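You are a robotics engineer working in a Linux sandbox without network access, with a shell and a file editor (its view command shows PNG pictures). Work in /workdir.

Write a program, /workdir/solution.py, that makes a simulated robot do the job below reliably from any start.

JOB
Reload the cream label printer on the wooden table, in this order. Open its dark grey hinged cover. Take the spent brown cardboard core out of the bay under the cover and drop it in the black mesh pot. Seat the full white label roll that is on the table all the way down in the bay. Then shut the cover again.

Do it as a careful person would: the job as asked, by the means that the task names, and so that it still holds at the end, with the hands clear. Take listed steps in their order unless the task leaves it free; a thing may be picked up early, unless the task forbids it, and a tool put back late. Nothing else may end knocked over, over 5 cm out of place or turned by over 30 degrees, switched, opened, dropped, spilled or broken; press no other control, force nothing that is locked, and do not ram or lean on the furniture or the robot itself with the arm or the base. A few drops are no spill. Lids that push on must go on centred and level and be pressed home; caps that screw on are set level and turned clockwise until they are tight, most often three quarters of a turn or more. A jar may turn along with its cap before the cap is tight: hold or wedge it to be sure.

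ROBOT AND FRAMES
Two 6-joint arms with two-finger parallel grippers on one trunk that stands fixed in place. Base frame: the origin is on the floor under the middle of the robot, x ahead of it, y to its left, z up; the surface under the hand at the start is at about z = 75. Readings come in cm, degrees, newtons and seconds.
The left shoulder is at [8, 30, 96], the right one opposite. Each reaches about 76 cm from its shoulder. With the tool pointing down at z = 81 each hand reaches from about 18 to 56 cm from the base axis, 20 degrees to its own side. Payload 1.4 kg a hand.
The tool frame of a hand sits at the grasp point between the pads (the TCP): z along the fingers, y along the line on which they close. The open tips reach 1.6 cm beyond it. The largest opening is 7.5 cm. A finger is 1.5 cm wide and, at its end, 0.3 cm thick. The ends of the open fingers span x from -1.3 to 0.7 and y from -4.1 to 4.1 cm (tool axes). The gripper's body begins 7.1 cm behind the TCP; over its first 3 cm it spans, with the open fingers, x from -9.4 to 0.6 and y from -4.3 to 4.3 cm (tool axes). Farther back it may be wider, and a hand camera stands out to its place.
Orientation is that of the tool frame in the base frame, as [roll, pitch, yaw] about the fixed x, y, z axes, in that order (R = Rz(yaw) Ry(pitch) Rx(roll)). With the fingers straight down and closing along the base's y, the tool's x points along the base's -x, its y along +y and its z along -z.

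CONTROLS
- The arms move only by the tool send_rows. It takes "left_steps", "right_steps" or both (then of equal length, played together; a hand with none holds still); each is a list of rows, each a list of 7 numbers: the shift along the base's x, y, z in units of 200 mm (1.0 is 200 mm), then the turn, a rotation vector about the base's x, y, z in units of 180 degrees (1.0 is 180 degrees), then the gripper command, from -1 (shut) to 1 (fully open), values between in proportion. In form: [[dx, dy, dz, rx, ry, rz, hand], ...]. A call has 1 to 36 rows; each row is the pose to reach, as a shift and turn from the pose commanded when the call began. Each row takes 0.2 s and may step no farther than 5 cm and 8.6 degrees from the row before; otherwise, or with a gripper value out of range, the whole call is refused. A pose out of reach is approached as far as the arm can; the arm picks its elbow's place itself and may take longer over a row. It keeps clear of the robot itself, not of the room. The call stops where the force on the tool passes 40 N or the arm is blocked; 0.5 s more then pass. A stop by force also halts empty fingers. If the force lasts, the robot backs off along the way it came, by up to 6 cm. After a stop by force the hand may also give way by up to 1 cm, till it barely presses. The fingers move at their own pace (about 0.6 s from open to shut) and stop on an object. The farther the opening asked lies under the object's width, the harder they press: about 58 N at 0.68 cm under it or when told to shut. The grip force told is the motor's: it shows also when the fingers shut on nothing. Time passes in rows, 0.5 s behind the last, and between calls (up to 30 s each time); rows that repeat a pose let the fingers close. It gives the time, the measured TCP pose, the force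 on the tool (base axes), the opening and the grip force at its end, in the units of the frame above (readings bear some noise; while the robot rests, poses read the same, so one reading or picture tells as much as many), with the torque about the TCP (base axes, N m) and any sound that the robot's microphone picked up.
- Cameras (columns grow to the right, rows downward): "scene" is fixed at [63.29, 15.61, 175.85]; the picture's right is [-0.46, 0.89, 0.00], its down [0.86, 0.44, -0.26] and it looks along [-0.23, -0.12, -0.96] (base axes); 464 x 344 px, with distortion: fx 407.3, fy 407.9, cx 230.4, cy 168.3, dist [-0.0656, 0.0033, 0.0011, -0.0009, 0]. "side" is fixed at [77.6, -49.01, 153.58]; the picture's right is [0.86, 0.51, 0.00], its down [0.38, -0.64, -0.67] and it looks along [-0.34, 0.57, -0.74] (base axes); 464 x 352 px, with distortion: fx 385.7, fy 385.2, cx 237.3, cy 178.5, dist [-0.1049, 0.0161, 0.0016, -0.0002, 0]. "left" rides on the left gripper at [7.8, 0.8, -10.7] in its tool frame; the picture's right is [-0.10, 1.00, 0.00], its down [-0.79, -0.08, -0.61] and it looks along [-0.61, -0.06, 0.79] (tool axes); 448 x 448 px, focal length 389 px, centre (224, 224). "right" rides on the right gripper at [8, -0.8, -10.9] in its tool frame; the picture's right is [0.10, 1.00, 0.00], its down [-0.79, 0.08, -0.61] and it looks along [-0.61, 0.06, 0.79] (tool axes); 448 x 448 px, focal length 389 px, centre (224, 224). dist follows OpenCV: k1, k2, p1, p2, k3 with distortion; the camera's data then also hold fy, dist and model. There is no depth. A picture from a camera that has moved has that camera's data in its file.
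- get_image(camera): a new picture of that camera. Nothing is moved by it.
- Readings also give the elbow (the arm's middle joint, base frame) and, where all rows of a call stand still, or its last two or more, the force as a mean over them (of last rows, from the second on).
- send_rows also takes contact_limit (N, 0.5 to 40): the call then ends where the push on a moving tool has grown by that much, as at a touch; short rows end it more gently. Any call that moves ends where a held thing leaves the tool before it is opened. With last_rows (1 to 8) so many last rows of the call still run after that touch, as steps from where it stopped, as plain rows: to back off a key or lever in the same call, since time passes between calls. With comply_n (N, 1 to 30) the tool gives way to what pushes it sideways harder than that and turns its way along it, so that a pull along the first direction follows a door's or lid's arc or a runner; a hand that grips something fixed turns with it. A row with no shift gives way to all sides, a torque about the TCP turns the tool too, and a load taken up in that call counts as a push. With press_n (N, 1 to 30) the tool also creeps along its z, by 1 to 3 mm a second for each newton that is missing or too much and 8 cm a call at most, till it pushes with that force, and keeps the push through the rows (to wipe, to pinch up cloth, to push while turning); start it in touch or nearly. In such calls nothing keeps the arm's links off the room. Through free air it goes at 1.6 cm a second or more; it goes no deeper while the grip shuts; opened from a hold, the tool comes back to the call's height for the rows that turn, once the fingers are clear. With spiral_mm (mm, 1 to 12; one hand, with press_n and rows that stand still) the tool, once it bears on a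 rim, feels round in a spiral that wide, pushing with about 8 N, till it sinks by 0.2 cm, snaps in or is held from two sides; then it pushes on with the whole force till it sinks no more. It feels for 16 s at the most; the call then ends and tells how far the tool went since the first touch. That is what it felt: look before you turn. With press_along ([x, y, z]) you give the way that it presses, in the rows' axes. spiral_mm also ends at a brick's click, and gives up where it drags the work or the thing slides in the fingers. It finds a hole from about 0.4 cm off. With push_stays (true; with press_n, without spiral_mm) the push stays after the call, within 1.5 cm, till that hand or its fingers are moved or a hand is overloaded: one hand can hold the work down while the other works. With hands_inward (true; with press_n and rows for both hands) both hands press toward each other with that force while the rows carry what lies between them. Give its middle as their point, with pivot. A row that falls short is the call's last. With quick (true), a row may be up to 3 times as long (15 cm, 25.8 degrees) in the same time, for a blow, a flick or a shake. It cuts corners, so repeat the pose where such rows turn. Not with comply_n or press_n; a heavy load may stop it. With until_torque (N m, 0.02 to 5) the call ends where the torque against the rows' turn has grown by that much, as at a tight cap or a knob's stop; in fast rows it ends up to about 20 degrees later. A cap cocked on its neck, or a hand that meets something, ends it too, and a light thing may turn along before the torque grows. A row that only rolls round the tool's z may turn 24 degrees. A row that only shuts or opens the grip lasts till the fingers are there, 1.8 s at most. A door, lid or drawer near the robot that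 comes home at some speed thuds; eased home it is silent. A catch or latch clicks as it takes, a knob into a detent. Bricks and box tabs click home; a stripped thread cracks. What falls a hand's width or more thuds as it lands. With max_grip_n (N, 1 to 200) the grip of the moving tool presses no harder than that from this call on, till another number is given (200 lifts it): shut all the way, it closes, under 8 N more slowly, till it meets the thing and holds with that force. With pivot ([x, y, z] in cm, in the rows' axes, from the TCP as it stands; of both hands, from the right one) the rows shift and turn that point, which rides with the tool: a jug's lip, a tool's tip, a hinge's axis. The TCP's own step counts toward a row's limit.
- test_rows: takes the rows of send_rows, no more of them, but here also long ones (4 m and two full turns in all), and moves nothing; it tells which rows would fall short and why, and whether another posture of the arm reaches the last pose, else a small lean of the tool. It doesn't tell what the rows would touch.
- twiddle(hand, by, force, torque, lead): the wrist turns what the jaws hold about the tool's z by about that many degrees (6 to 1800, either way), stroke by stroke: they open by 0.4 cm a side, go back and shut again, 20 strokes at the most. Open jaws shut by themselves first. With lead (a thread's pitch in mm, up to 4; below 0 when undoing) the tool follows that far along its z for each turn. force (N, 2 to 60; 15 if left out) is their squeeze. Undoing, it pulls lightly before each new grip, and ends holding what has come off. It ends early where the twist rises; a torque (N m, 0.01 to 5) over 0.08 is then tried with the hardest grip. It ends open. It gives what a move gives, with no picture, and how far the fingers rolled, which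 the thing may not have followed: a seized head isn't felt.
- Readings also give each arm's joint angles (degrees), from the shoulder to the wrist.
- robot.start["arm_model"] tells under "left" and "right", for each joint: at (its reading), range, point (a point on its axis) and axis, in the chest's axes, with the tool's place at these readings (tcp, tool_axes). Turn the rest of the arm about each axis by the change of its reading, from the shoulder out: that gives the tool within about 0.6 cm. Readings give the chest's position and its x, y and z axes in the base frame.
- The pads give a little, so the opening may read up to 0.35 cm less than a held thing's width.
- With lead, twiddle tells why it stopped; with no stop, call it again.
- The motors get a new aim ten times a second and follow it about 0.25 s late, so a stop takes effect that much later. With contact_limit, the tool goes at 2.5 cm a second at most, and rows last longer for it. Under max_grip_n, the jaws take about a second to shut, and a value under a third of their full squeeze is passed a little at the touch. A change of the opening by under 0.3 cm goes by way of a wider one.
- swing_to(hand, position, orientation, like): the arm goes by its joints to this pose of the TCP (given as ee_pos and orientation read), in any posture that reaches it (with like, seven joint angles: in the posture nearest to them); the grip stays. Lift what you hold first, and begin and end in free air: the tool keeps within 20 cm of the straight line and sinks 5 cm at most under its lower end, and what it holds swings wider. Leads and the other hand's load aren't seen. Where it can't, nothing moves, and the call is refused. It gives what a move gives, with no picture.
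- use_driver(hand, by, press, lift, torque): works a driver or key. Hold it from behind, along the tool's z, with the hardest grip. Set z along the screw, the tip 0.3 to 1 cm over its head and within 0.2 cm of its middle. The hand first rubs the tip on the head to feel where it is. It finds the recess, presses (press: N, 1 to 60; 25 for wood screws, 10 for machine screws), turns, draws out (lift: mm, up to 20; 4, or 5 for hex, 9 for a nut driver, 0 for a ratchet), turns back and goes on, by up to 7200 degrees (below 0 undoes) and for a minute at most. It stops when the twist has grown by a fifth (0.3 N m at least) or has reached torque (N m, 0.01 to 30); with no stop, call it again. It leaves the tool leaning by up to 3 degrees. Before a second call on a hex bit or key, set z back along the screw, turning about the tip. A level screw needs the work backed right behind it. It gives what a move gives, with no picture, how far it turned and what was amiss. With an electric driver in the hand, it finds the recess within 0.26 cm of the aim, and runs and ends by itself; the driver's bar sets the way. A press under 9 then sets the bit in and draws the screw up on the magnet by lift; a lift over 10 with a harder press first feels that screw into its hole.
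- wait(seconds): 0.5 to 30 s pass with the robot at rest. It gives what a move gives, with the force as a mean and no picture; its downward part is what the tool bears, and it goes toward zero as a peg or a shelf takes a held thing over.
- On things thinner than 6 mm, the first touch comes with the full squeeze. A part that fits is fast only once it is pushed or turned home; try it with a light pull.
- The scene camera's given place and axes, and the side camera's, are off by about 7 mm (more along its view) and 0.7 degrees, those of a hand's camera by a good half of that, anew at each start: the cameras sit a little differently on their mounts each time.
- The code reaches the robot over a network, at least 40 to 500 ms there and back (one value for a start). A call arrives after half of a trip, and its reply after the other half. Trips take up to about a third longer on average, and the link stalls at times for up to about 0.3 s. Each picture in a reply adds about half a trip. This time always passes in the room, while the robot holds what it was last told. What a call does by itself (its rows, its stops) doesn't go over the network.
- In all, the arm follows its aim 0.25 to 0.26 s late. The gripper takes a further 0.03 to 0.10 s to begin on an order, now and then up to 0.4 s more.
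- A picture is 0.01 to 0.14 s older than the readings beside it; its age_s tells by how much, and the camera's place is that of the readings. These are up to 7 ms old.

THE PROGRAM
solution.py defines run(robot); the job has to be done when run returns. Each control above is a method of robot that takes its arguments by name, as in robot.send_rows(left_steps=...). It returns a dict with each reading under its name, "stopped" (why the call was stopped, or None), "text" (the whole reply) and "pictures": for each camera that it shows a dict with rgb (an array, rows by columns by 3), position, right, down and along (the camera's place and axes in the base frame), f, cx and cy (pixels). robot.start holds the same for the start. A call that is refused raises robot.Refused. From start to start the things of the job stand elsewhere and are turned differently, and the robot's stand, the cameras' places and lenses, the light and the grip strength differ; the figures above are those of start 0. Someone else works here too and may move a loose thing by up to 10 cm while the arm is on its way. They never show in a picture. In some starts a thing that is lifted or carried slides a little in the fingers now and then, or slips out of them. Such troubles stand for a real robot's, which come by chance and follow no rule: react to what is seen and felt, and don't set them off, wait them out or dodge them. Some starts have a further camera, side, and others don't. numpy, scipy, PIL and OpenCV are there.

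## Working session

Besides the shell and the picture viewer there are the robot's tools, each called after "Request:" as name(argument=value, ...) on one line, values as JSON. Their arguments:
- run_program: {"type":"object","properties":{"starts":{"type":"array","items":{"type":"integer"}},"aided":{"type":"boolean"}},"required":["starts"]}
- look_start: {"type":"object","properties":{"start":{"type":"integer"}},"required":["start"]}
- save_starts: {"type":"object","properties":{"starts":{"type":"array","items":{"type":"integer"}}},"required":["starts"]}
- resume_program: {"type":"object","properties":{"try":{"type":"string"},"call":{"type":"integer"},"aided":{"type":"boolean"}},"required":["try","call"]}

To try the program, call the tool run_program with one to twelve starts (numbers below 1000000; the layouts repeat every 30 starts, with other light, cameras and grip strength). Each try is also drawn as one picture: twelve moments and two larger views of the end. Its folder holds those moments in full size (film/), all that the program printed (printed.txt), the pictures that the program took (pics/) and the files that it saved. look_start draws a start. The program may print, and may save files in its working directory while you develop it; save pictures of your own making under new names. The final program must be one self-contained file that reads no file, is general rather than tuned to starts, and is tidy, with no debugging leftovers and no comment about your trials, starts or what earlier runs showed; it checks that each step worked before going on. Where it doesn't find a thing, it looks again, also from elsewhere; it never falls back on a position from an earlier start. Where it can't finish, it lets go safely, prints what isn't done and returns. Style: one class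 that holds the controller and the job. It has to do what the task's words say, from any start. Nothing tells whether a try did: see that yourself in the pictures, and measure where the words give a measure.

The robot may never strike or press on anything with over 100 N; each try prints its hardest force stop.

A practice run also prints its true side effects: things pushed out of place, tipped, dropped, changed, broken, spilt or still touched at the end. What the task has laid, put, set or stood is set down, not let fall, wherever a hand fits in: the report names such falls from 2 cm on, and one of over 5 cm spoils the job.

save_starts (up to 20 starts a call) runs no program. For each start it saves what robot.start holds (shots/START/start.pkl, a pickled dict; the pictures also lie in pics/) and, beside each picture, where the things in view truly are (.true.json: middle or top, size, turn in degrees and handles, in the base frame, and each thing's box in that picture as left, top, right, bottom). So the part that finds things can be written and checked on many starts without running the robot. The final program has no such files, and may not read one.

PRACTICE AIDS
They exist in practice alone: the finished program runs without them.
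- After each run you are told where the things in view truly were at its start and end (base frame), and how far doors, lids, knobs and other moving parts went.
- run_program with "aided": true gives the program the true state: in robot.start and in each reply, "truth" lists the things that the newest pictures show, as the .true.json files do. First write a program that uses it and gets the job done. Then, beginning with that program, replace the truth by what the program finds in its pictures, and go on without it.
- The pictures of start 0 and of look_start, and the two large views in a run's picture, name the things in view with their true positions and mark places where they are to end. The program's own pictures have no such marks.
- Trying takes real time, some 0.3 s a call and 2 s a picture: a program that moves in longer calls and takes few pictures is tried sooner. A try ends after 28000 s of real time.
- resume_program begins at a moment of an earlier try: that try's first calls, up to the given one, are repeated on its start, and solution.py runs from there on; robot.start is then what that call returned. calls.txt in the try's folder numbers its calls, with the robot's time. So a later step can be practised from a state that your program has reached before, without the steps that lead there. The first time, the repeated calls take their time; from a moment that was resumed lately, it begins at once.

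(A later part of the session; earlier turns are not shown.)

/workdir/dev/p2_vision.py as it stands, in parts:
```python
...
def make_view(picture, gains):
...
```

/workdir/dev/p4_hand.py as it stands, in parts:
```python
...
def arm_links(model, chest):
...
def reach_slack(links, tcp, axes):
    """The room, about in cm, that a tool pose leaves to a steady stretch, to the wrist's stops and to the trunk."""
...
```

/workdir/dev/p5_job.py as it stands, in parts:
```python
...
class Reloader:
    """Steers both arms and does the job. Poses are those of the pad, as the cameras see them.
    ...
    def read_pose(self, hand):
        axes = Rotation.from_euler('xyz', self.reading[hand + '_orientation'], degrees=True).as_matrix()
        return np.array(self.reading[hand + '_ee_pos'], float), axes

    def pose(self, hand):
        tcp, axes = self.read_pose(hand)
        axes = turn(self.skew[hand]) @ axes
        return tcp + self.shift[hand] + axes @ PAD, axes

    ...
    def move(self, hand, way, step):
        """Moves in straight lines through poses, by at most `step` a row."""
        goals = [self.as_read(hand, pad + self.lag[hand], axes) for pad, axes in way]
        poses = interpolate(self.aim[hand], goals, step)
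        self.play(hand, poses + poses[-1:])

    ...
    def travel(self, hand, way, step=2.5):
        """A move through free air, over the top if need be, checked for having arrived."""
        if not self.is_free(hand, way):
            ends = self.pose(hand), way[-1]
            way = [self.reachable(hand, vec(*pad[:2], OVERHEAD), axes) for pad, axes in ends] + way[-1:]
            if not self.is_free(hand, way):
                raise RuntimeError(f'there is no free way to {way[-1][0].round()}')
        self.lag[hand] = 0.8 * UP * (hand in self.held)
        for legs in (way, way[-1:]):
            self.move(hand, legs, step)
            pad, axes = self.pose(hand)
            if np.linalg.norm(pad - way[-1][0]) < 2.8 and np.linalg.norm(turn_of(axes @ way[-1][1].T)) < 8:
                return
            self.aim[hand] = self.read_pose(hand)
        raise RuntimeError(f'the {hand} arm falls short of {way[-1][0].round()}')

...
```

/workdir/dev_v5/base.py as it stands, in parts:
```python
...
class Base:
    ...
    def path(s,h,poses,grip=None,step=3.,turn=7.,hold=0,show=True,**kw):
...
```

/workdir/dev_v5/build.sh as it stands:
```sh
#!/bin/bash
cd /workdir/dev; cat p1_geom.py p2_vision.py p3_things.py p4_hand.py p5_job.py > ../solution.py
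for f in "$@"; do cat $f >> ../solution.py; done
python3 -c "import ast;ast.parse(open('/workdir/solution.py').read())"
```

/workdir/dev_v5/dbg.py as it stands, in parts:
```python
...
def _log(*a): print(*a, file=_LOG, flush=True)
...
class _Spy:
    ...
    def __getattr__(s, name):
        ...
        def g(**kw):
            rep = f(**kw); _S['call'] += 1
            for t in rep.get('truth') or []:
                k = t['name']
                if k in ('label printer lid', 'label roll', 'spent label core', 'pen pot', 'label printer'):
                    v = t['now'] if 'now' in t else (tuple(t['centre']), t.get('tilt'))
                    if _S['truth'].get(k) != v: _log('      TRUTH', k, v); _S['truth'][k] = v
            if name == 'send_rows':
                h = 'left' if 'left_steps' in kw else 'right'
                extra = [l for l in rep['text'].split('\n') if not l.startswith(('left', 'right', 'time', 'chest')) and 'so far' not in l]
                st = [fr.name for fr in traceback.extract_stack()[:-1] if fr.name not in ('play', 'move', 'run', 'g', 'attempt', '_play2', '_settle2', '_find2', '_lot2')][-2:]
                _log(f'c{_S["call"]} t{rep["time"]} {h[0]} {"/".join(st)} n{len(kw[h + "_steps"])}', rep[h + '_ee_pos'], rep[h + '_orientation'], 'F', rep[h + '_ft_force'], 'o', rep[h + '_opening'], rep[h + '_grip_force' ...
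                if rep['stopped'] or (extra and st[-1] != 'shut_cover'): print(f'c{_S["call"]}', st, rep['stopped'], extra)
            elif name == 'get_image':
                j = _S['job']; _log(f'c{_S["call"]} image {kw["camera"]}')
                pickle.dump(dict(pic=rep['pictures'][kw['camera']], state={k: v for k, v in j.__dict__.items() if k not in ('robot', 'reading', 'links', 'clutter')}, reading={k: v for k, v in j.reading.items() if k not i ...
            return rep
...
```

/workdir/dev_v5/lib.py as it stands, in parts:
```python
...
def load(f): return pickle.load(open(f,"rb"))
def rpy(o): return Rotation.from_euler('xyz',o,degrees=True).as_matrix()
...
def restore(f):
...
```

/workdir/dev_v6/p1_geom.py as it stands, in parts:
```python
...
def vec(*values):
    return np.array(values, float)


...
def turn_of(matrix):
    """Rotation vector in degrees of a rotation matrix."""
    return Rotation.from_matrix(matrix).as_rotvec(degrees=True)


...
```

View /workdir/dev/m.png

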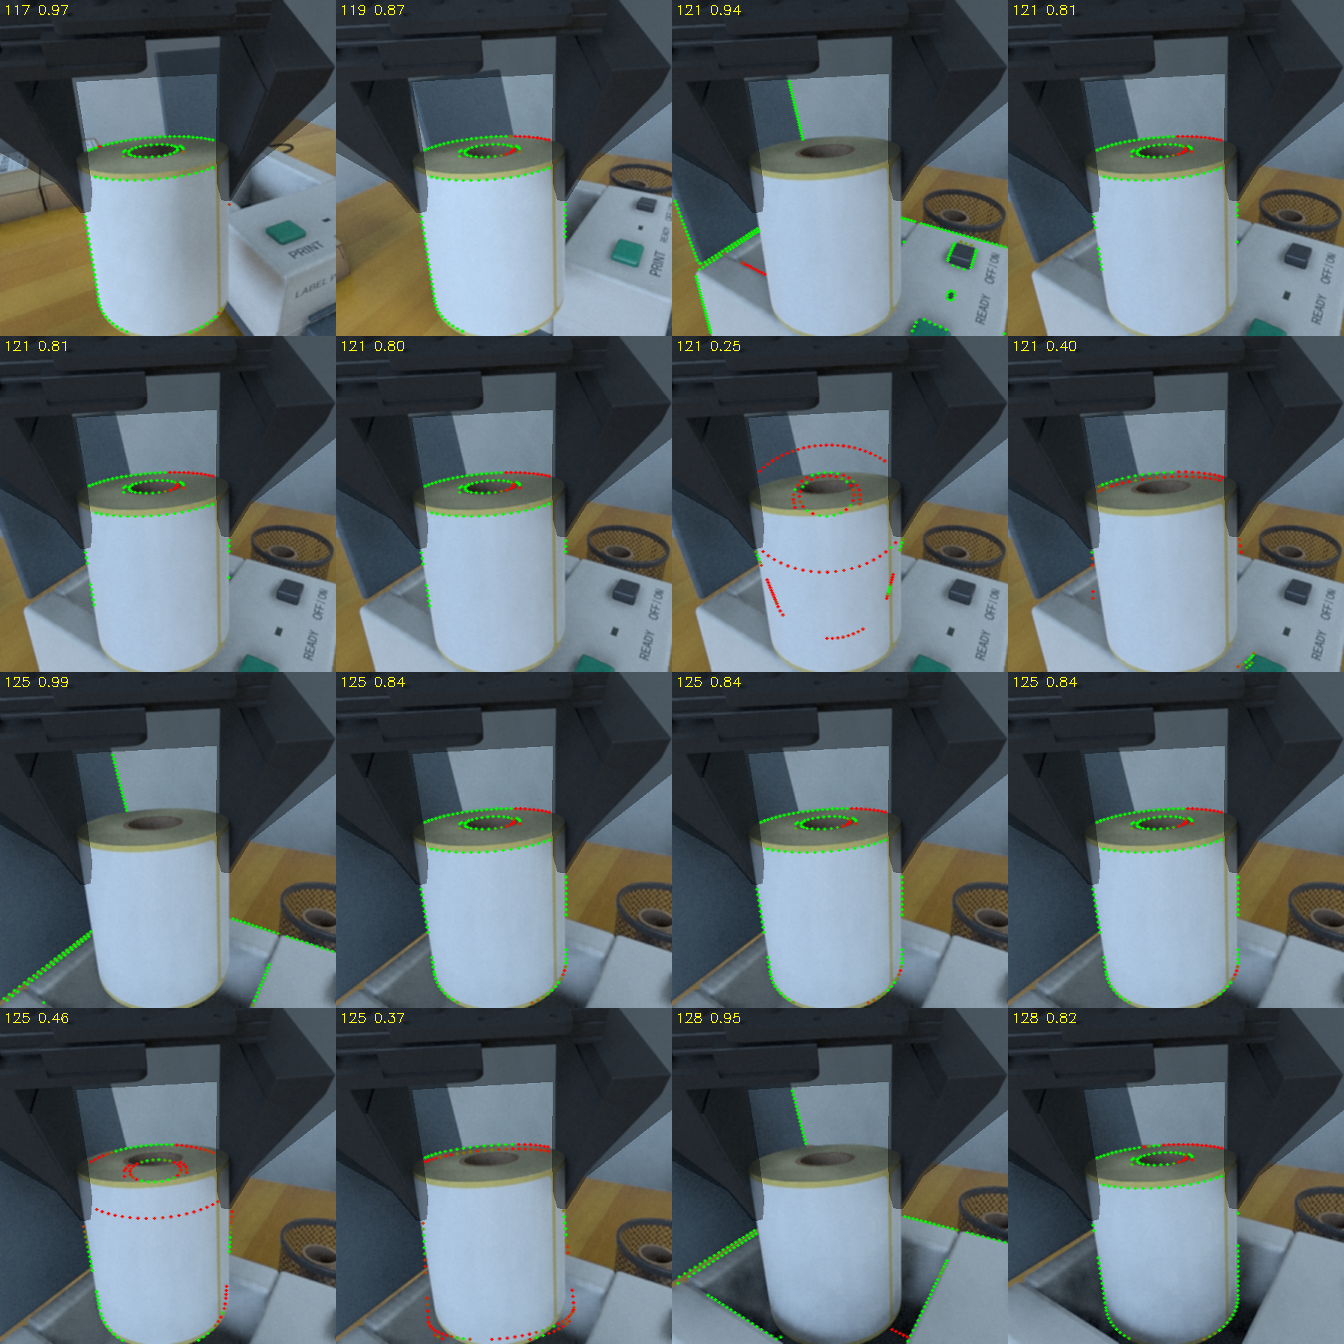

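```bash
cd /workdir/dev; cat > t31.py <<'EOF'
from lib import *
R27='/workdir/runs/027_start504145/pics/'; R28='/workdir/runs/028_start504145/'
j,cam,d=restore(R28+'s085_left.pkl')
tcp,axes=j.read_pose('left'); v=make_view(d['pic'],j.gains['left'])
cpos=axes.T@(v.position-tcp); cax=v.axes@axes
for R in (R27,R28+'pics/'):
  for f in sorted(glob.glob(R+'*_left.json')):
    p=json.load(open(f)); p['rgb']=np.zeros((4,4,3),np.uint8)
    v=make_view(p,j.gains['left']); A=v.axes.T@cax; t=v.position-A@cpos
    print(os.path.basename(f),t,Rotation.from_matrix(A).as_euler('xyz',degrees=True), 'slack %.2f'%reach_slack(arm_links(load(glob.glob('/workdir/shots/*/start.pkl')[0])['arm_model']['left'],vec(0,0,96)),t,A))
  print()
EOF
python3 t31.py; sed -n 128,166p ../runs/028_start504145/log.txt | cut -c1-220
```

```text
000_left.json [39.37 29.8  88.9 ] [-179.73   -0.92  179.43] slack 5.14
009_left.json [40.09  3.96 98.02] [-179.59   24.96 -179.4 ] slack 4.29
012_left.json [47.57  3.72 90.58] [ 179.61   20.06 -179.69] slack 0.97
016_left.json [47.69  3.59 88.67] [ 179.8    20.29 -179.45] slack 1.64
027_left.json [42.68  3.77 98.22] [ 179.07   16.83 -179.98] slack -0.31
041_left.json [45.16  9.51 95.34] [-179.36   22.11  155.36] slack 4.74
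095_left.json [38.63 19.73 88.62] [-179.18   32.65  163.49] slack 11.54
098_left.json [39.53 19.06 84.28] [-179.11   32.18  163.04] slack 10.55
102_left.json [39.43 18.87 81.08] [-178.96   32.2   163.08] slack 9.36
108_left.json [41.24 18.47 81.13] [-179.01   32.16  163.21] slack 11.15
112_left.json [42.94 18.08 81.02] [-179.09   32.23  163.22] slack 12.76
117_left.json [42.1  18.31 93.43] [-179.14   24.23  162.12] slack 10.25
119_left.json [48.88 17.09 94.29] [-176.21   28.53  130.4 ] slack 5.31
121_left.json [48.95  8.38 94.29] [-175.81   28.38  130.15] slack 3.16
125_left.json [53.19  3.4  93.7 ] [-176.7    28.43  129.73] slack -1.65
128_left.json [53.34  3.3  90.36] [-176.91   28.    129.79] slack -0.64
132_left.json [53.41  3.33 86.19] [-176.78   27.84  129.69] slack 0.57
141_left.json [48.21  7.46 92.92] [-178.32   21.63  140.64] slack 2.31
145_left.json [45.95 10.94 94.87] [-178.11   26.03  147.97] slack 6.38
159_left.json [46.67 10.52 94.32] [-177.38   26.62  146.93] slack 6.13

000_left.json [39.37 29.8  88.9 ] [-179.73   -0.92  179.43] slack 5.14
009_left.json [40.06  3.86 98.03] [-179.47   24.79 -179.32] slack 4.22
012_left.json [47.5   3.71 90.55] [ 179.03   20.07 -179.79] slack 0.90
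016_left.json [47.7   3.67 88.73] [ 179.52   20.36 -179.25] slack 1.60
027_left.json [42.71  3.76 98.31] [ 179.05   21.74 -179.43] slack 1.09
041_left.json [45.17  9.43 95.39] [-179.24   27.56  155.98] slack 6.89
092_left.json [38.89 19.86 88.48] [-178.86   37.21  164.37] slack 9.71
094_left.json [39.64 19.07 84.21] [-178.78   37.14  163.74] slack 8.50
099_left.json [39.48 18.97 81.01] [-178.7    37.18  163.75] slack 7.24
102_left.json [41.07 18.42 80.84] [-178.6    36.96  163.78] slack 8.90
104_left.json [42.8  17.84 80.89] [-178.6   37.1  163.8] slack 10.62
109_left.json [41.84 18.3  93.04] [-178.9    33.47  163.69] slack 13.80
111_left.json [48.96 17.1  94.  ] [-175.36   36.31  134.26] slack 8.35
114_left.json [48.52  8.6  93.73] [-175.34   35.43  133.68] slack 6.82
118_left.json [53.29  3.38 93.34] [-175.74   35.8   133.05] slack 1.47
122_left.json [53.24  3.38 90.09] [-176.01   35.12  132.9 ] slack 2.51
124_left.json [53.18  3.45 86.06] [-176.01   35.08  132.91] slack 3.87
131_left.json [48.03  7.89 91.81] [-177.52   21.64  140.42] slack 3.05
135_left.json [44.73  9.76 94.71] [-178.57   26.87  151.72] slack 7.41
147_left.json [45.56  9.54 94.2 ] [-177.94   27.61  150.97] slack 7.25

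c68 image right
  fit026 look_on_table seen 0.90 n 134 cov 0.90 x [-0.17 -0.    0.   -0.12 -0.73 -0.58] dx [-0.17 -0.    0.   -0.12 -0.73 -0.58]
c69 t112.0 r park/travel n17 [24.82, -47.37, 100.39] [-179.2, 18.3, 139.1] F [-0.9, 0.7, -0.5] o 3.83 0.0 q4 108.4 lag [0. 0. 0.]
c70 t113.4 l park/travel n4 [25.16, 46.67, 100.01] [177.7, 18.0, -136.7] F [1.2, -1.0, -0.4] o 7.48 0.1 q4 109.2 lag [0. 0. 0.]
c71 image scene
  fit027 search_table seen 0.96 n 71 cov 0.95 x [42.3  18.35  0.    0.09] dx [ 0.3  -0.45  0.    0.09]
c72 t116.0 l take/set_opening n2 [25.15, 46.67, 100.02] [177.7, 18.0, -136.7] F [1.0, -1.2, -0.4] o 7.48 0.1 q4 109.2 lag [0. 0. 0.]
c73 t120.1 l take/travel n17 [38.89, 19.89, 88.47] [-178.9, 37.2, 164.4] F [-0.6, 0.2, 1.2] o 7.48 0.0 q4 134.1 lag [0. 0. 0.]
c74 image left
  fit028 look_on_table seen 0.94 n 145 cov 0.98 x [-0.1  -0.41 -0.    0.09  0.29 -0.18] dx [-0.1  -0.41 -0.    0.09  0.29 -0.18]
c75 t122.7 l take/settle n8 [39.63, 19.1, 84.19] [-178.8, 37.1, 163.7] F [-0.2, 1.9, 2.0] o 7.48 0.1 q4 137.1 lag [0. 0. 0.]
  LEFT take 0.3 0.28
c76 image left
  fit029 look_on_table seen 0.95 n 166 cov 0.97 x [-0.02  0.   -0.    0.04  0.04 -0.15] dx [-0.02  0.   -0.    0.04  0.04 -0.15]
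c77 t125.0 l take/settle n6 [39.64, 19.05, 81.2] [-178.8, 37.1, 163.7] F [0.6, 0.2, 1.8] o 7.48 0.1 q4 139.8 lag [0. 0. 0.]
c78 t125.9 l take/settle n2 [39.55, 18.96, 81.05] [-178.7, 37.2, 163.7] F [1.1, 0.8, 2.3] o 7.48 0.0 q4 140.1 lag [-0.12 -0.05 -0.19]
c79 t127.0 l take/settle n2 [39.46, 18.97, 80.98] [-178.7, 37.1, 163.7] F [0.9, 1.6, 1.8] o 7.48 0.1 q4 140.3 lag [-0.18 -0.03 -0.27]
  LEFT take 0.14 0.05
c80 image left
  fit030 look_on_table seen 0.88 n 179 cov 0.92 x [ 0.01 -0.04  0.    0.03 -0.02 -0.05] dx [ 0.01 -0.04  0.    0.03 -0.02 -0.05]
c81 t128.8 l take/settle n4 [40.85, 18.58, 80.76] [-178.6, 36.9, 163.9] F [-3.6, 2.2, 0.3] o 7.48 0.0 q4 136.8 lag [-0.18 -0.03 -0.27]
c82 t129.8 l take/settle n2 [41.08, 18.44, 80.82] [-178.6, 36.9, 163.8] F [-3.1, 1.8, 0.5] o 7.48 0.0 q4 136.1 lag [ 0.   -0.14 -0.17]
  LEFT take 0.14 0.09
c83 image left
  fit031 look_on_table seen 0.89 n 158 cov 0.91 x [ 0.04  0.05  0.    0.   -0.02  0.01] dx [ 0.04  0.05  0.    0.   -0.02  0.01]
c84 t131.8 l take/settle n4 [42.8, 17.84, 80.89] [-178.6, 37.1, 163.8] F [-3.5, 1.8, 1.7] o 7.48 0.2 q4 131.7 lag [ 0.   -0.14 -0.17]
  LEFT take 0.14 0.10
c85 image left
  fit032 look_on_table seen 0.93 n 124 cov 0.92 x [ 0.01  0.01  0.   -0.    0.06  0.01] dx [ 0.01  0.01  0.   -0.    0.06  0.01]
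      TRUTH label roll ((43.1, 17.6, 79.0), 0)
c86 t133.6 l take/grip n3 [42.87, 17.89, 80.9] [-178.8, 36.8, 163.8] F [-2.9, 1.7, 1.2] o 7.13 53.8 q4 131.3 lag [ 0.   -0.14 -0.17]
c87 t134.7 l take/grip n3 [42.87, 17.89, 80.9] [-178.8, 36.8, 163.8] F [-3.9, 0.2, 0.3] o 7.13 54.2 q4 131.3 lag [ 0.   -0.14 -0.17]
      TRUTH label roll ((41.9, 18.0, 91.0), 4)
c88 t138.7 l lift/travel n17 [41.86, 18.3, 93.05] [-178.9, 33.5, 163.7] F [-0.7, -0.4, -4.2] o 7.13 53.7 q4 115.4 lag [0.  0.  0.8]
c89 image left
  fit033 look_at_load seen 0.97 n 102 cov 0.97 x [ 0.03 -0.03 -0.04  0.24 -0.01 -0.18] dx [ 0.03 -0.03 -0.04  0.24 -0.01 -0.18]
      TRUTH label roll ((48.9, 16.6, 91.8), 2)
c90 t141.3 l seat_roll/travel n8 [49.0, 17.13, 93.96] [-175.4, 36.2, 134.2] F [-5.0, -0.2, -3.0] o 7.13 54.5 q4 91.0 lag [0.  0.  0.8]
c91 image left
```

```bash
cd /workdir/dev; cat > ../solution.py <<'EOF'
def run(robot):
    print(robot.start['text'])
    print({k: v for k, v in robot.start.items() if k not in ('pictures', 'text', 'truth', 'arm_model')})
EOF
cat > t32.py <<'EOF'
from lib import *
rows=[]
for run in sorted(glob.glob('/workdir/runs/0[12]*_start*')):
    if int(os.path.basename(run)[:3])<16: continue
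    fs=sorted(glob.glob(run+'/s*_left.pkl')+glob.glob(run+'/s*_right.pkl'))
    out={'left':[],'right':[]}
    for f in fs:
        d=load(f); h=f.split('_')[-1][:-4]; a=d['state']['aim'][h]; r=d['reading']
        e=turn_of(a[1].T@rpy(r[h+'_orientation'])); dp=np.array(r[h+'_ee_pos'])-a[0]
        rows.append((h in d['state']['held'] and d['state']['held'][h][0],*e,*dp))
        if h not in d['state']['held']: out[h].append(np.linalg.norm(e))
    if fs and max(out['left']+out['right'])>3: print(os.path.basename(run),{h:np.round(v,0).astype(int).tolist() for h,v in out.items()})
for k in (False,'core','roll'):
    a=np.array([r[1:] for r in rows if r[0]==k]); print(k,len(a)); print(np.percentile(a,[1,5,50,95,99],axis=0))
EOF
python3 t32.py
```

```text
018_start149 {'left': [1, 0, 1, 1, 1, 0, 5, 1, 1, 0, 1, 0, 1, 0, 0, 0, 1, 0, 1, 0], 'right': [1, 1, 0, 1, 0, 0]}
021_start126 {'left': [1, 1, 1, 0, 0, 1], 'right': [1, 1, 0, 0, 1, 1, 1, 1, 1, 1, 1, 0, 1, 1, 0, 1, 0, 1, 2, 3, 1, 0, 0, 0, 1, 1, 0, 1, 1, 0, 1, 0, 1, 0, 1, 1, 0, 1, 0, 0, 0]}
022_start123 {'left': [1, 1, 1, 0, 0, 1, 0, 0, 0, 0, 1, 1, 1, 1, 1, 1, 1, 1, 0], 'right': [0, 1, 1, 1, 1, 1, 4, 3, 4, 3, 4, 4, 3, 4, 1]}
022_start126 {'left': [0, 1, 0, 0, 0, 0, 0, 1, 0, 0, 1, 6, 6, 6, 6, 6, 6, 5, 5, 5], 'right': [1, 1, 0, 0, 0, 1, 0, 0, 0, 1, 1, 1, 0, 0]}
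022_start144 {'left': [0, 0, 1, 1, 1, 0, 0, 1, 0, 0, 6, 6, 6, 6, 7, 6], 'right': [1, 1, 0, 0, 0, 0, 1, 1, 0, 1, 1, 1, 1, 1, 1, 1, 1, 0]}
023_start121 {'left': [1, 1, 1, 1, 0, 1, 0, 0, 0, 1, 6, 6, 6, 6, 6, 5, 6, 5, 6, 6], 'right': [1, 1, 0, 0, 0, 1, 0, 1, 1, 1, 1, 0, 0, 0]}
023_start126 {'left': [1, 1, 1, 0, 1, 0, 1, 0, 0, 0, 0, 6, 5, 6, 5, 6, 6], 'right': [1, 1, 0, 1, 0, 1]}
023_start143 {'left': [1, 1, 1, 4, 4], 'right': [0, 1, 1, 0, 1, 1, 1, 1, 1, 1, 0, 0, 0, 1, 0, 1, 1, 1, 0, 0, 1, 1, 1, 1, 1, 0, 1, 1, 1, 1, 0]}
023_start144 {'left': [0, 0, 1, 1, 1, 1, 0, 0, 0, 0, 6, 6, 6, 6, 6, 5], 'right': [0, 1, 1, 0, 0, 0, 0]}
026_start126 {'left': [0, 1, 1, 0, 0, 0, 0, 1, 0, 0, 1, 6, 6, 6, 6, 6, 6, 6, 6, 6, 6, 6, 5, 5, 5], 'right': [1, 1, 1, 0, 0, 0]}
026_start133 {'left': [0, 1, 1, 1, 0, 0, 0, 0, 0, 0, 3, 4, 4, 4, 4, 4, 4, 4, 4, 4, 4, 3, 3, 4], 'right': [1, 1, 0, 0, 0, 1, 1, 0, 1, 1, 0, 0, 1, 1, 1, 1, 0]}
026_start144 {'left': [0, 0, 1, 1, 1, 1, 0, 0, 0, 0, 6, 6, 6, 7, 7, 6, 6, 6, 6, 6, 6, 5, 5, 6], 'right': [0, 1, 1, 0, 0, 0, 1]}
False 1248
[[-0.76 -6.15 -0.71 -0.43 -0.39 -0.9 ]
 [-0.49 -4.9  -0.56 -0.3  -0.3  -0.68]
 [ 0.03 -0.22 -0.06 -0.   -0.03  0.25]
 [ 0.53  0.72  0.46  0.28  0.25  0.67]
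 [ 0.71  1.21  0.64  0.42  0.4   0.81]]
core 274
[[-0.56 -7.6  -0.61 -0.49 -0.18 -1.41]
 [-0.42 -0.67 -0.46 -0.39 -0.14 -1.25]
 [ 0.04  0.04 -0.01  0.01  0.03 -0.03]
 [ 0.36  1.4   0.32  0.3   0.29  0.67]
 [ 0.52  1.63  0.43  2.69  0.9   3.19]]
roll 455
[[-0.67 -4.13 -1.59 -1.35 -0.12 -3.24]
 [-0.28 -3.52 -1.32 -1.24 -0.04 -3.02]
 [ 0.09  1.48 -0.31 -0.71  0.32 -1.04]
 [ 0.95  3.7   0.16  0.32  0.67  1.71]
 [ 1.16  4.16  0.32  0.46  0.73  1.89]]
```

Request:
resume_program(try="027_start504145", call=18)

```text
start 504145: the program ran to its end; ended at 32 s after 0 calls; force stops 0; side effects: printer cover is still touched; picture: runs/029_start504145/film.png
truly, at the start (base frame, cm): label printer lid middle [53.1, 3.0, 85.9], turned to -0.0 degrees (shut 0.0, open 105.0); pen pot middle [45.3, -11.0, 79.9], turned 6.0 degrees; label roll middle [43.1, 17.7, 79.0], turned 11.0 degrees; packing tape roll middle [49.9, 41.1, 81.0], turned -89.0 degrees; print button middle [43.4, 7.2, 85.6], slid to -0.0 (shut 0.0, open 0.3); printer power switch middle [43.4, -1.4, 85.6], turned to 12.0 degrees (shut -12.0, open 12.0); label printer middle [45.2, 3.0, 80.2], turned -90.0 degrees; label printer cord middle [68.3, -9.9, 78.5]
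truly, at the end (base frame, cm): label printer lid middle [54.2, 3.0, 89.6], turned to 33.5 degrees (shut 0.0, open 105.0); pen pot middle [45.3, -11.0, 79.9], turned 6.0 degrees; label roll middle [43.1, 17.7, 79.0], turned 11.0 degrees; print button middle [43.4, 7.2, 85.6], slid to -0.0 (shut 0.0, open 0.3); printer power switch middle [43.4, -1.3, 85.6], turned to 12.0 degrees (shut -12.0, open 12.0); label printer middle [45.2, 3.0, 80.2], turned -90.0 degrees; label printer cord middle [68.3, -9.9, 78.5]; label printer plug middle [79.7, -4.9, 77.1], turned -86.0 degrees; gashed adapter box lid middle [83.6, 19.9, 79.8], turned to -0.0 degrees (shut 0.0, open 170.0); packing tape roll middle [49.9, 41.1, 81.0], turned -89.0 degrees; gashed adapter box middle [83.6, 19.5, 77.4], turned -92.0 degrees
truly, parts that move: label printer lid turns from 0 (shut) to 105 (open) degrees: -0 at the start, -0 to 33.5 on the way, 33.5 at the end; print button slides from 0 (shut) to 3 (open) mm: -0 at the start, -0 to -0 on the way, -0 at the end; printer power switch turns from -12 (shut) to 12 (open) degrees: 12 at the start, 12 to 12 on the way, 12 at the end; gashed adapter box lid turns from 0 (shut) to 170 (open) degrees: -0 at the start, -0 to -0 on the way, -0 at the end
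time: 32.0
left_ee_pos: [50.4, 3.68, 94.23]
left_orientation: [179.4, 27.2, -179.9]
left_ft_force: [8.1, -5.4, -2.3]
left_moment: [-0.11, 0.32, 0.02]
left_opening: 4.38
left_grip_force: 16.7
left_joint angles: [33.0, 45.0, 0.0, 51.5, 60.5, 105.0, 30.2]
left_elbow: [23.3, 18.7, 114.69]
right_ee_pos: [23.51, -46.8, 100.48]
right_orientation: [-179.8, 19.7, 136.9]
right_ft_force: [1.7, -1.7, 1.2]
right_moment: [0.03, 0.05, -0.04]
right_opening: 7.51
right_grip_force: 0.1
right_joint angles: [-43.7, -14.8, 0.0, 111.5, 63.5, 90.0, -0.6]
right_elbow: [2.6, -26.72, 121.51]
left joints allow a turn about the tool's z of: [150.0, -90.0]
chest position: [0.01, -0.01, 96.0]
chest axes: [[1.0, 0.0, -0.0001], [0.0, 1.0, 0.0], [0.0001, 0.0, 1.0]]
{'stopped': None, 'time': 32.0, 'left_ee_pos': [50.4, 3.68, 94.23], 'left_orientation': [179.4, 27.2, -179.9], 'left_ft_force': [8.1, -5.4, -2.3], 'left_moment': [-0.11, 0.32, 0.02], 'left_opening': 4.38, 'left_grip_force': 16.7, 'left_joint angles': [33.0, 45.0, 0.0, 51.5, 60.5, 105.0, 30.2], 'left_elbow': [23.3, 18.7, 114.69], 'right_ee_pos': [23.51, -46.8, 100.48], 'right_orientation': [-179.8, 19.7, 136.9], 'right_ft_force': [1.7, -1.7, 1.2], 'right_moment': [0.03, 0.05, -0.04], 'right_opening': 7.51, 'right_grip_force': 0.1, 'right_joint angles': [-43.7, -14.8, 0.0, 111.5, 63.5, 90.0, -0.6], 'right_elbow': [2.6, -26.72, 121.51], "left joints allow a turn about the tool's z of": [150.0, -90.0], 'chest position': [0.01, -0.01, 96.0], 'chest axes': [[1.0, 0.0, -0.0001], [0.0, 1.0, 0.0], [0.0001, 0.0, 1.0]]}
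```

```bash
cd /workdir/dev; cat > t33.py <<'EOF'
from lib import *
for run in sys.argv[1:]:
    run='/workdir/runs/'+run
    print(run)
    for f in sorted(glob.glob(run+'/s*_left.pkl')):
        d=load(f); h='left'; a=d['state']['aim'][h]; r=d['reading']
        e=turn_of(a[1].T@rpy(r[h+'_orientation'])); dp=np.array(r[h+'_ee_pos'])-a[0]
        print(os.path.basename(f),h in d['state']['held'],e,dp,r['left_joint angles'])
EOF
python3 t33.py 028_start504145 022_start126 018_start149; sed -n 18,34p ../runs/028_start504145/log.txt | cut -c1-200; python3 - <<'EOF'
import pickle,glob
d=pickle.load(open(glob.glob('/workdir/shots/*/start.pkl')[0],'rb'));print(d['arm_model']['left']['range'])
EOF
```

```text
/workdir/runs/028_start504145
s007_left.pkl False [ 0.2   0.2  -0.65] [-0.06  0.23 -0.06] [39.9, 24.3, 0.0, 75.2, 60.9, 105.4, 37.8]
s010_left.pkl False [-0.44 -0.25 -0.1 ] [-0.29  0.05  0.16] [33.7, 44.9, 0.0, 58.7, 60.1, 101.9, 32.4]
s013_left.pkl False [-0.05 -0.46 -0.06] [-0.04 -0.15  0.6 ] [33.5, 45.1, 0.0, 62.6, 55.6, 101.7, 32.6]
s022_left.pkl False [-0.6   0.01  0.16] [ 0.36  0.05 -0.44] [37.5, 33.7, 0.0, 59.7, 69.7, 104.0, 36.2]
s033_left.pkl False [-0.05  0.03 -0.08] [ 0.05 -0.36 -0.22] [27.7, 22.0, 0.0, 85.8, 44.7, 91.0, 3.3]
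s074_left.pkl False [-0.33 -0.25 -0.66] [0.25 0.19 0.4 ] [16.8, -1.6, 0.0, 134.1, 10.4, 89.6, 0.9]
s076_left.pkl False [-0.07 -0.22  0.11] [0.14 0.12 0.22] [17.7, 6.6, 0.0, 137.1, -0.9, 89.7, 1.1]
s080_left.pkl False [-0.03 -0.35  0.16] [0.16 0.01 0.32] [17.9, 12.4, 0.0, 140.3, -9.8, 89.7, 1.3]
s083_left.pkl False [ 0.01 -0.2   0.07] [-0.03  0.15  0.08] [17.9, 15.7, 0.0, 136.1, -8.7, 89.7, 1.4]
s085_left.pkl False [ 0.03 -0.4   0.06] [-0.06  0.05  0.16] [18.0, 18.6, 0.0, 131.7, -7.4, 89.7, 1.4]
s089_left.pkl True [-0.04  3.3   0.02] [-1.01  0.41 -1.77] [17.8, 4.0, 0.0, 115.4, 27.1, 89.8, 1.3]
s091_left.pkl True [ 0.36  1.91 -1.12] [-0.81  0.25 -0.82] [10.7, 22.0, 0.0, 91.0, 38.6, 66.2, -30.4]
s093_left.pkl True [ 0.67  2.57 -0.78] [-1.22  0.72 -1.08] [22.3, 26.5, 0.0, 85.4, 36.9, 72.0, -20.5]
s097_left.pkl True [ 0.74  2.04 -0.8 ] [-0.52  0.61 -1.13] [25.8, 42.2, 0.0, 61.4, 43.8, 73.8, -17.7]
s100_left.pkl True [ 0.59  2.2  -0.87] [-0.61  0.48 -0.57] [26.0, 43.3, 0.0, 66.7, 38.0, 74.3, -17.8]
s102_left.pkl True [ 0.09  2.16 -1.09] [-0.8   0.52 -0.64] [25.9, 44.9, 0.0, 73.3, 29.9, 74.3, -17.9]
s108_left.pkl False [0.26 1.01 0.1 ] [-0.03  0.31 -0.88] [26.3, 37.0, 0.0, 69.6, 52.8, 82.8, -12.4]
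s111_left.pkl False [-0.35  0.28 -0.45] [-0.28  0.29  0.12] [26.9, 21.6, 0.0, 87.7, 44.0, 88.0, -1.2]
s121_left.pkl False [ 0.34 -0.53  0.12] [ 0.47  0.1  -0.22] [26.4, 23.0, 0.0, 87.1, 42.5, 86.7, -2.4]
/workdir/runs/022_start126
s002_left.pkl False [-0.37  0.1  -0.19] [-0.21 -0.   -0.06] [-43.4, -14.9, 0.0, 111.5, 63.5, 90.2, -0.2]
s008_left.pkl False [ 0.55 -0.4  -0.52] [0.01 0.04 0.02] [39.7, 26.8, 0.0, 71.5, 61.1, 105.3, 36.9]
s011_left.pkl False [-0.21 -0.29 -0.29] [-0.12 -0.05  0.18] [34.3, 42.7, 0.0, 60.6, 57.5, 97.8, 29.8]
s014_left.pkl False [ 0.2  -0.18 -0.23] [-0.06 -0.17  0.39] [33.9, 43.0, 0.0, 64.5, 52.9, 97.9, 29.9]
s025_left.pkl False [-0.02 -0.02  0.19] [ 0.24 -0.14 -0.42] [39.0, 28.0, 0.0, 67.7, 61.3, 102.4, 33.4]
s036_left.pkl False [-0.34  0.01 -0.22] [ 0.29 -0.1  -0.17] [28.5, 18.2, 0.0, 90.2, 39.2, 88.5, 1.1]
s112_left.pkl False [ 0.05 -0.25 -0.28] [ 0.11 -0.01  0.3 ] [6.2, -14.7, 0.0, 144.8, 7.3, 86.0, -1.2]
s115_left.pkl False [ 0.37 -0.19 -0.45] [ 0.21 -0.11  0.27] [7.4, -6.6, 0.0, 149.6, -5.8, 88.2, -1.6]
s117_left.pkl False [ 0.14 -0.22 -0.34] [ 0.13 -0.05  0.25] [7.5, 0.3, 0.0, 153.1, -16.1, 88.5, -1.7]
s121_left.pkl False [ 0.13 -0.22 -0.29] [-0.14  0.06 -0.06] [7.5, 4.1, 0.0, 149.4, -16.3, 88.5, -1.8]
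s124_left.pkl False [ 0.05 -0.47 -0.3 ] [-0.03 -0.04  0.12] [7.5, 7.6, 0.0, 145.1, -15.6, 88.5, -1.9]
s139_left.pkl False [-0.51 -5.91 -0.58] [0.23 0.1  0.19] [27.6, 25.9, 0.0, 85.4, 35.8, 83.2, -13.6]
s141_left.pkl False [ 0.2  -5.77  0.05] [-0.03  0.06  0.23] [35.1, 26.5, 0.0, 80.4, 39.5, 100.2, 18.5]
s146_left.pkl False [-0.03 -5.91 -0.21] [0.06 0.09 0.42] [8.6, 39.7, 0.0, 70.4, 66.9, 88.3, -6.4]
s149_left.pkl False [ 0.09 -5.93 -0.3 ] [ 0.06 -0.07  0.37] [8.5, 40.4, 0.0, 80.4, 55.9, 88.3, -6.4]
s152_left.pkl False [ 0.08 -5.91 -0.21] [ 0.15 -0.18  0.39] [8.2, 42.1, 0.0, 84.6, 49.9, 88.3, -6.7]
s155_left.pkl False [-0.02 -6.17 -0.21] [ 0.08 -0.14  0.4 ] [8.0, 43.7, 0.0, 87.1, 45.9, 88.4, -7.0]
s159_left.pkl True [ 0.   -4.2   0.08] [-0.12  0.   -1.36] [7.9, 31.4, 0.0, 77.5, 63.8, 88.0, -7.1]
s161_left.pkl True [ 0.04 -1.84 -0.03] [-0.71  0.23 -1.63] [9.6, -2.3, 0.0, 148.9, -40.7, 86.0, 0.4]
s166_left.pkl True [-0.07 -0.42 -0.13] [-1.07  0.28 -2.63] [9.6, -3.7, 0.0, 152.3, -42.0, 86.0, 0.6]
s171_left.pkl True [-0.12 -3.68 -1.58] [-0.69  0.62 -1.16] [10.2, 20.6, 0.0, 94.4, 30.7, 53.6, -40.7]
s173_left.pkl True [ 1.05 -2.99 -1.21] [-1.02  0.44 -1.47] [22.4, 25.3, 0.0, 88.8, 26.7, 60.5, -30.2]
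s176_left.pkl True [ 0.72 -3.51 -0.98] [-0.63  0.56 -1.26] [25.2, 35.7, 0.0, 71.9, 29.6, 63.3, -27.7]
s178_left.pkl True [ 0.77 -3.59 -0.78] [-0.64  0.49 -0.89] [25.2, 37.3, 0.0, 76.8, 23.2, 63.4, -27.7]
s183_left.pkl True [ 0.56 -4.24 -1.03] [-0.81  0.35  0.54] [24.9, 38.9, 0.0, 82.6, 15.3, 62.8, -27.6]
s188_left.pkl True [ 0.46 -1.8  -1.88] [-0.58  0.51 -3.1 ] [23.2, 34.2, 0.0, 78.6, 22.4, 60.1, -25.5]
s193_left.pkl True [ 0.9  -3.13 -1.52] [-0.81  0.38 -1.81] [10.5, 16.8, 0.0, 98.0, 26.2, 58.1, -33.4]
s195_left.pkl True [ 0.87 -2.63 -1.18] [-1.18  0.54 -1.36] [22.9, 20.6, 0.0, 92.7, 23.2, 66.5, -23.4]
s198_left.pkl True [ 0.43 -3.48 -0.86] [-0.67  0.58 -1.34] [25.2, 32.9, 0.0, 76.0, 26.4, 67.5, -22.2]
s201_left.pkl True [ 0.58 -3.23 -0.98] [-0.84  0.45 -0.93] [25.5, 34.3, 0.0, 81.3, 19.8, 67.6, -22.0]
s203_left.pkl True [ 0.68 -3.37 -0.91] [-0.71  0.45 -0.88] [25.5, 36.7, 0.0, 86.5, 12.1, 67.7, -21.9]
s209_left.pkl False [ 0.52 -4.76  0.14] [ 0.01  0.07 -0.94] [27.1, 25.6, 0.0, 87.7, 33.2, 80.8, -15.1]
s212_left.pkl False [-0.48 -5.07 -0.44] [-0.35  0.33 -0.26] [27.8, 12.8, 0.0, 101.6, 27.3, 86.3, -4.0]
s222_left.pkl False [ 0.3  -5.45  0.14] [ 0.06 -0.06 -0.26] [27.9, 14.0, 0.0, 100.0, 27.9, 85.7, -4.9]
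/workdir/runs/018_start149
s007_left.pkl False [ 0.36  0.1  -0.65] [0.04 0.08 0.34] [42.4, 39.0, 0.0, 54.0, 60.5, 112.0, 38.2]
s010_left.pkl False [ 0.35 -0.19 -0.06] [-0.14 -0.1   0.54] [39.3, 46.9, 0.0, 57.8, 42.7, 112.2, 34.9]
s013_left.pkl False [ 0.66 -0.06 -0.11] [-0.17 -0.26  0.69] [39.2, 47.2, 0.0, 62.3, 37.5, 112.3, 35.0]
s022_left.pkl False [-0.85  0.18  0.5 ] [ 0.12  0.24 -0.8 ] [42.9, 39.0, 0.0, 54.4, 57.3, 114.5, 39.0]
s029_left.pkl False [ 0.43 -0.24 -0.71] [0.03 0.12 0.36] [43.4, 38.2, 0.0, 54.4, 59.0, 112.8, 41.1]
s032_left.pkl False [-0.09  0.28 -0.24] [-0.34 -0.01  0.36] [39.8, 47.0, 0.0, 57.7, 43.6, 113.0, 36.0]
s038_left.pkl False [-1.33  4.41  1.88] [-2.91  0.04  0.08] [38.7, 54.7, 0.0, 46.4, 54.3, 108.9, 35.6]
s052_left.pkl False [ 0.68 -0.2  -0.58] [0.09 0.04 0.44] [42.7, 38.6, 0.0, 54.3, 58.4, 111.9, 39.5]
s055_left.pkl False [ 0.55  0.07 -0.23] [-0.27 -0.06  0.57] [40.0, 43.1, 0.0, 59.6, 38.9, 115.9, 33.0]
s059_left.pkl False [0.35 0.01 0.01] [-0.13 -0.19  0.43] [39.7, 43.4, 0.0, 64.7, 33.3, 116.1, 32.8]
s068_left.pkl False [-0.56  0.09  0.41] [ 0.32  0.14 -0.77] [42.7, 38.8, 0.0, 54.8, 55.9, 114.5, 38.1]
s079_left.pkl False [-0.31  0.09 -0.01] [ 0.2  -0.17 -0.59] [31.5, 35.1, 0.0, 66.5, 45.8, 93.5, 7.4]
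s119_left.pkl False [-0.37 -0.61 -0.59] [0.15 0.2  0.47] [21.1, -1.7, 0.0, 135.7, 1.0, 90.9, 2.9]
s122_left.pkl False [ 0.03 -0.4  -0.17] [ 0.11 -0.01  0.36] [20.8, 7.0, 0.0, 138.3, -9.8, 90.4, 2.1]
s124_left.pkl False [ 0.04 -0.26 -0.05] [ 0.08 -0.1   0.4 ] [20.6, 12.8, 0.0, 140.5, -17.5, 90.2, 1.9]
s126_left.pkl False [ 0.06 -0.47 -0.06] [ 0.03 -0.04  0.22] [20.6, 16.0, 0.0, 136.9, -17.3, 90.2, 1.9]
s129_left.pkl False [-0.08 -0.62 -0.01] [-0.06 -0.08  0.2 ] [20.5, 20.3, 0.0, 128.3, -10.0, 90.1, 1.9]
s133_left.pkl True [0.03 3.7  0.05] [-0.85  0.29 -1.89] [20.4, 6.9, 0.0, 111.5, 24.0, 89.9, 1.8]
s135_left.pkl True [ 0.15  1.85 -0.73] [-0.7   0.21 -0.98] [16.8, 31.6, 0.0, 76.7, 35.7, 68.6, -25.8]
s137_left.pkl True [ 0.65  1.85 -0.29] [-0.63  0.44 -1.05] [26.5, 39.6, 0.0, 64.4, 37.6, 74.0, -18.1]
s140_left.pkl True [-0.08  2.41 -0.39] [-0.46  0.71 -1.25] [28.4, 51.2, 0.0, 48.2, 36.6, 73.6, -15.5]
s143_left.pkl True [ 0.64  2.44 -1.19] [-0.73  0.7  -1.02] [28.7, 55.1, 0.0, 47.1, 37.2, 73.7, -15.5]
s145_left.pkl True [ 0.8   2.41 -1.17] [-0.76  0.72 -1.06] [28.9, 58.6, 0.0, 48.3, 34.6, 74.2, -16.1]
s150_left.pkl False [0.28 0.25 0.27] [ 0.33 -0.06 -0.57] [29.6, 45.5, 0.0, 54.0, 49.6, 84.0, -9.0]
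s153_left.pkl False [-0.34 -0.5  -0.31] [0.14 0.3  0.4 ] [30.7, 34.7, 0.0, 67.0, 45.9, 90.7, 2.4]
s162_left.pkl False [ 0.32 -0.    0.18] [ 0.38 -0.09 -0.51] [30.8, 36.1, 0.0, 67.2, 44.6, 90.1, 1.9]
  fit004 look_at_printer seen 0.97 n 211 cov 0.98 x [-1.21 -0.03  0.35 -0.42 -3.16 -0.93 -0.04] dx [-0.   -0.01 -0.05  0.13 -0.01 -0.6  -0.01]
c11 t19.2 l lift_cover/settle n3 [47.73, 3.48, 89.4] [179.6, 20.5, -179.3] F [0.2, -0.3, 2.2] o 6.61 0.0 q4 60.9 lag [0. 0. 0.]
c12 t20.2 l lift_cover/settle n2 [47.67, 3.68, 88.72] [179.5, 20.3, -179.2] F [0.5, -0.7, 1.6] o 6.61 0.1 q4 62.6 lag [-0.01  0.14 -0.53]
  LEFT lift_cover 0.25 0.09
c13 image left
  fit005 look_at_printer seen 0.95 n 202 cov 0.97 x [-1.22 -0.04  0.37 -0.28 -3.29 -0.92 -0.08] dx [-0.01 -0.01  0.02  0.13 -0.13  0.02 -0.04]
c14 t21.9 l lift_cover/settle n3 [47.75, 3.59, 88.2] [179.8, 20.5, -179.2] F [1.0, -0.5, 1.5] o 6.61 0.2 q4 63.7 lag [-0.01  0.14 -0.53]
c15 t22.9 l lift_cover/settle n2 [47.7, 3.74, 87.82] [179.7, 20.4, -179.1] F [0.0, -0.2, 1.9] o 6.61 0.1 q4 64.6 lag [-0.03  0.22 -0.72]
  LEFT lift_cover 0.15 0.12
c16 t25.6 l lift_cover/grip n3 [47.72, 3.68, 87.75] [180.0, 20.3, -179.1] F [1.1, -1.6, 2.8] o 4.38 16.1 q4 64.8 lag [-0.03  0.22 -0.72]
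c17 t26.8 l lift_cover/grip n3 [47.72, 3.69, 87.75] [180.0, 20.3, -179.1] F [1.0, -2.1, 2.5] o 4.38 15.5 q4 64.8 lag [-0.03  0.22 -0.72]
      TRUTH label printer lid 32.0
c18 t30.8 l open_cover/lift_cover n17 [50.14, 3.61, 93.95] [179.4, 27.1, 179.8] F [3.5, -1.6, -2.6] o 4.38 16.4 q4 53.0 lag [0.  0.  0.8]
c19 t32.0 l lift_cover/set_opening n2 [51.08, 3.81, 95.36] [179.0, 30.5, -179.5] F [1.2, -1.2, -0.7] o 6.58 0.0 q4 52.5 lag [0.  0.  0.8]
  GAP True lift_cover start 0.41 min 0.41 end 1.00 solid,pose,point (np.int64(0), np.int64(0), np.int64(12))
c20 t33.2 l lift_cover/travel n3 [50.81, 3.79, 96.85] [179.3, 32.1, -179.5] F [4.2, -1.9, 1.1] o 6.58 0.0 q4 53.1 lag [0. 0. 0.]
c21 t34.8 l sight_printer/travel n5 [42.67, 3.75, 98.28] [179.0, 21.7, -179.4] F [2.8, -2.7, 1.2] o 6.58 0.1 q4 59.7 lag [0. 0. 0.]
[[-148.0, 173.0], [-88.0, 118.0], [0.0, 0.0], [2.0, 175.0], [-88.0, 88.0], [2.0, 178.0], [-118.0, 118.0]]
```

```bash
cd /workdir/dev; python3 - <<'EOF'
def sub(path, old, new):
    s = open(path).read()
    assert s.count(old) == 1, (path, old, s.count(old))
    open(path, 'w').write(s.replace(old, new))
sub('p5_job.py', """        for legs in (way, way[-1:]):
            self.move(hand, legs, step)
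            pad, axes = self.pose(hand)
            if np.linalg.norm(pad - way[-1][0]) < 2.8 and np.linalg.norm(turn_of(axes @ way[-1][1].T)) < 8:
                return
            self.aim[hand] = self.read_pose(hand)
""", """        for legs, askew in ((way, 5.5 if hand in self.held else 2.5), (way[-1:], 8)):
            self.move(hand, legs, step)
            pad, axes = self.pose(hand)
            if np.linalg.norm(pad - way[-1][0]) < 2.8 and np.linalg.norm(turn_of(axes @ way[-1][1].T)) < askew:
                return
            self.aim[hand] = self.read_pose(hand)       # rows count on from where the arm truly is
""")
EOF
cat >> dbg.py <<'EOF'
_move = Reloader.move
def _move2(self, hand, way, step):
    _move(self, hand, way, step)
    a, r = self.aim[hand], self.read_pose(hand); e = turn_of(a[1].T @ r[1])
    if np.linalg.norm(e) > (5 if hand in self.held else 2.2):
        _log(f'  ASKEW {sys._getframe(2).f_code.co_name}/{sys._getframe(1).f_code.co_name} held {hand in self.held}', e, r[0] - a[0], self.reading[hand + '_joint angles'], 'slack %.2f' % reach_slack(self.links[hand], *a))
Reloader.move = _move2
EOF
sed -i "s/'_play2', /'_play2', '_move2', /" dbg.py; ./build.sh dbg.py; cat summ2.py; python3 - <<'EOF'
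import random
random.seed(77)
print([random.randrange(7000,33000)*30+lay for lay in range(30)])
EOF
```

```text
import sys,re,glob
for d in sys.argv[1:]:
    L=open(d+'/log.txt').read().split('\n')
    low=[];ev=[];last={};pend=[];maxF=(0,'')
    for l in L:
        m=re.match(r'\s+fit(\d+) (\w+) seen ([\d.]+)',l)
        if m and m[2] not in('find_standing',) and float(m[3])<.7: low.append(f'{int(m[1])}{m[2][8:12]}:{m[3]}')
        m=re.match(r'\s+TRUTH (.*?) (\(\(.*|-?[\d.]+)$',l)
        if m: pend.append((m[1],m[2]))
        m=re.match(r'c(\d+) t[\d.]+ (\w) (\S+) .* F \[(.*?)\] o (\S+)',l)
        if m:
            F=sum(float(v)**2 for v in m[4].split(','))**.5
            if F>maxF[0]: maxF=(round(F,1),m[1],m[3])
            for k,v in pend:
                if k in last and (k in('pen pot','label printer') or (k=='label printer lid' and not re.search('cover',m[3])) or (k=='label printer lid' and 'travel' in m[3]) or (k=='label roll' and re.search('take_roll|travel|let_go',m[3])) or (k=='spent label core' and re.search('take_core|let_go|travel',m[3]))):
                    ev.append(f'c{m[1]} {m[3]} {k.split()[-1]} {last[k]}->{v}'.replace('((','(').replace(', ',','))
                last[k]=v
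            pend=[]
            if m[3]=='take/grip': ev.append(f'o{m[5]}') if not ev or ev[-1]!=f'o{m[5]}' else 0
        if l.startswith('TROUBLE'): ev.append(l)
    print(d,'maxF',maxF,'low',*low); print('    '+'\n    '.join(ev))
[458430, 530371, 403952, 446403, 399844, 323105, 497346, 678157, 758438, 810969, 443770, 352991, 756462, 829963, 859904, 702135, 212386, 485207, 237888, 698719, 379760, 989001, 398002, 708713, 591984, 389785, 535886, 526047, 325318, 295709]
```

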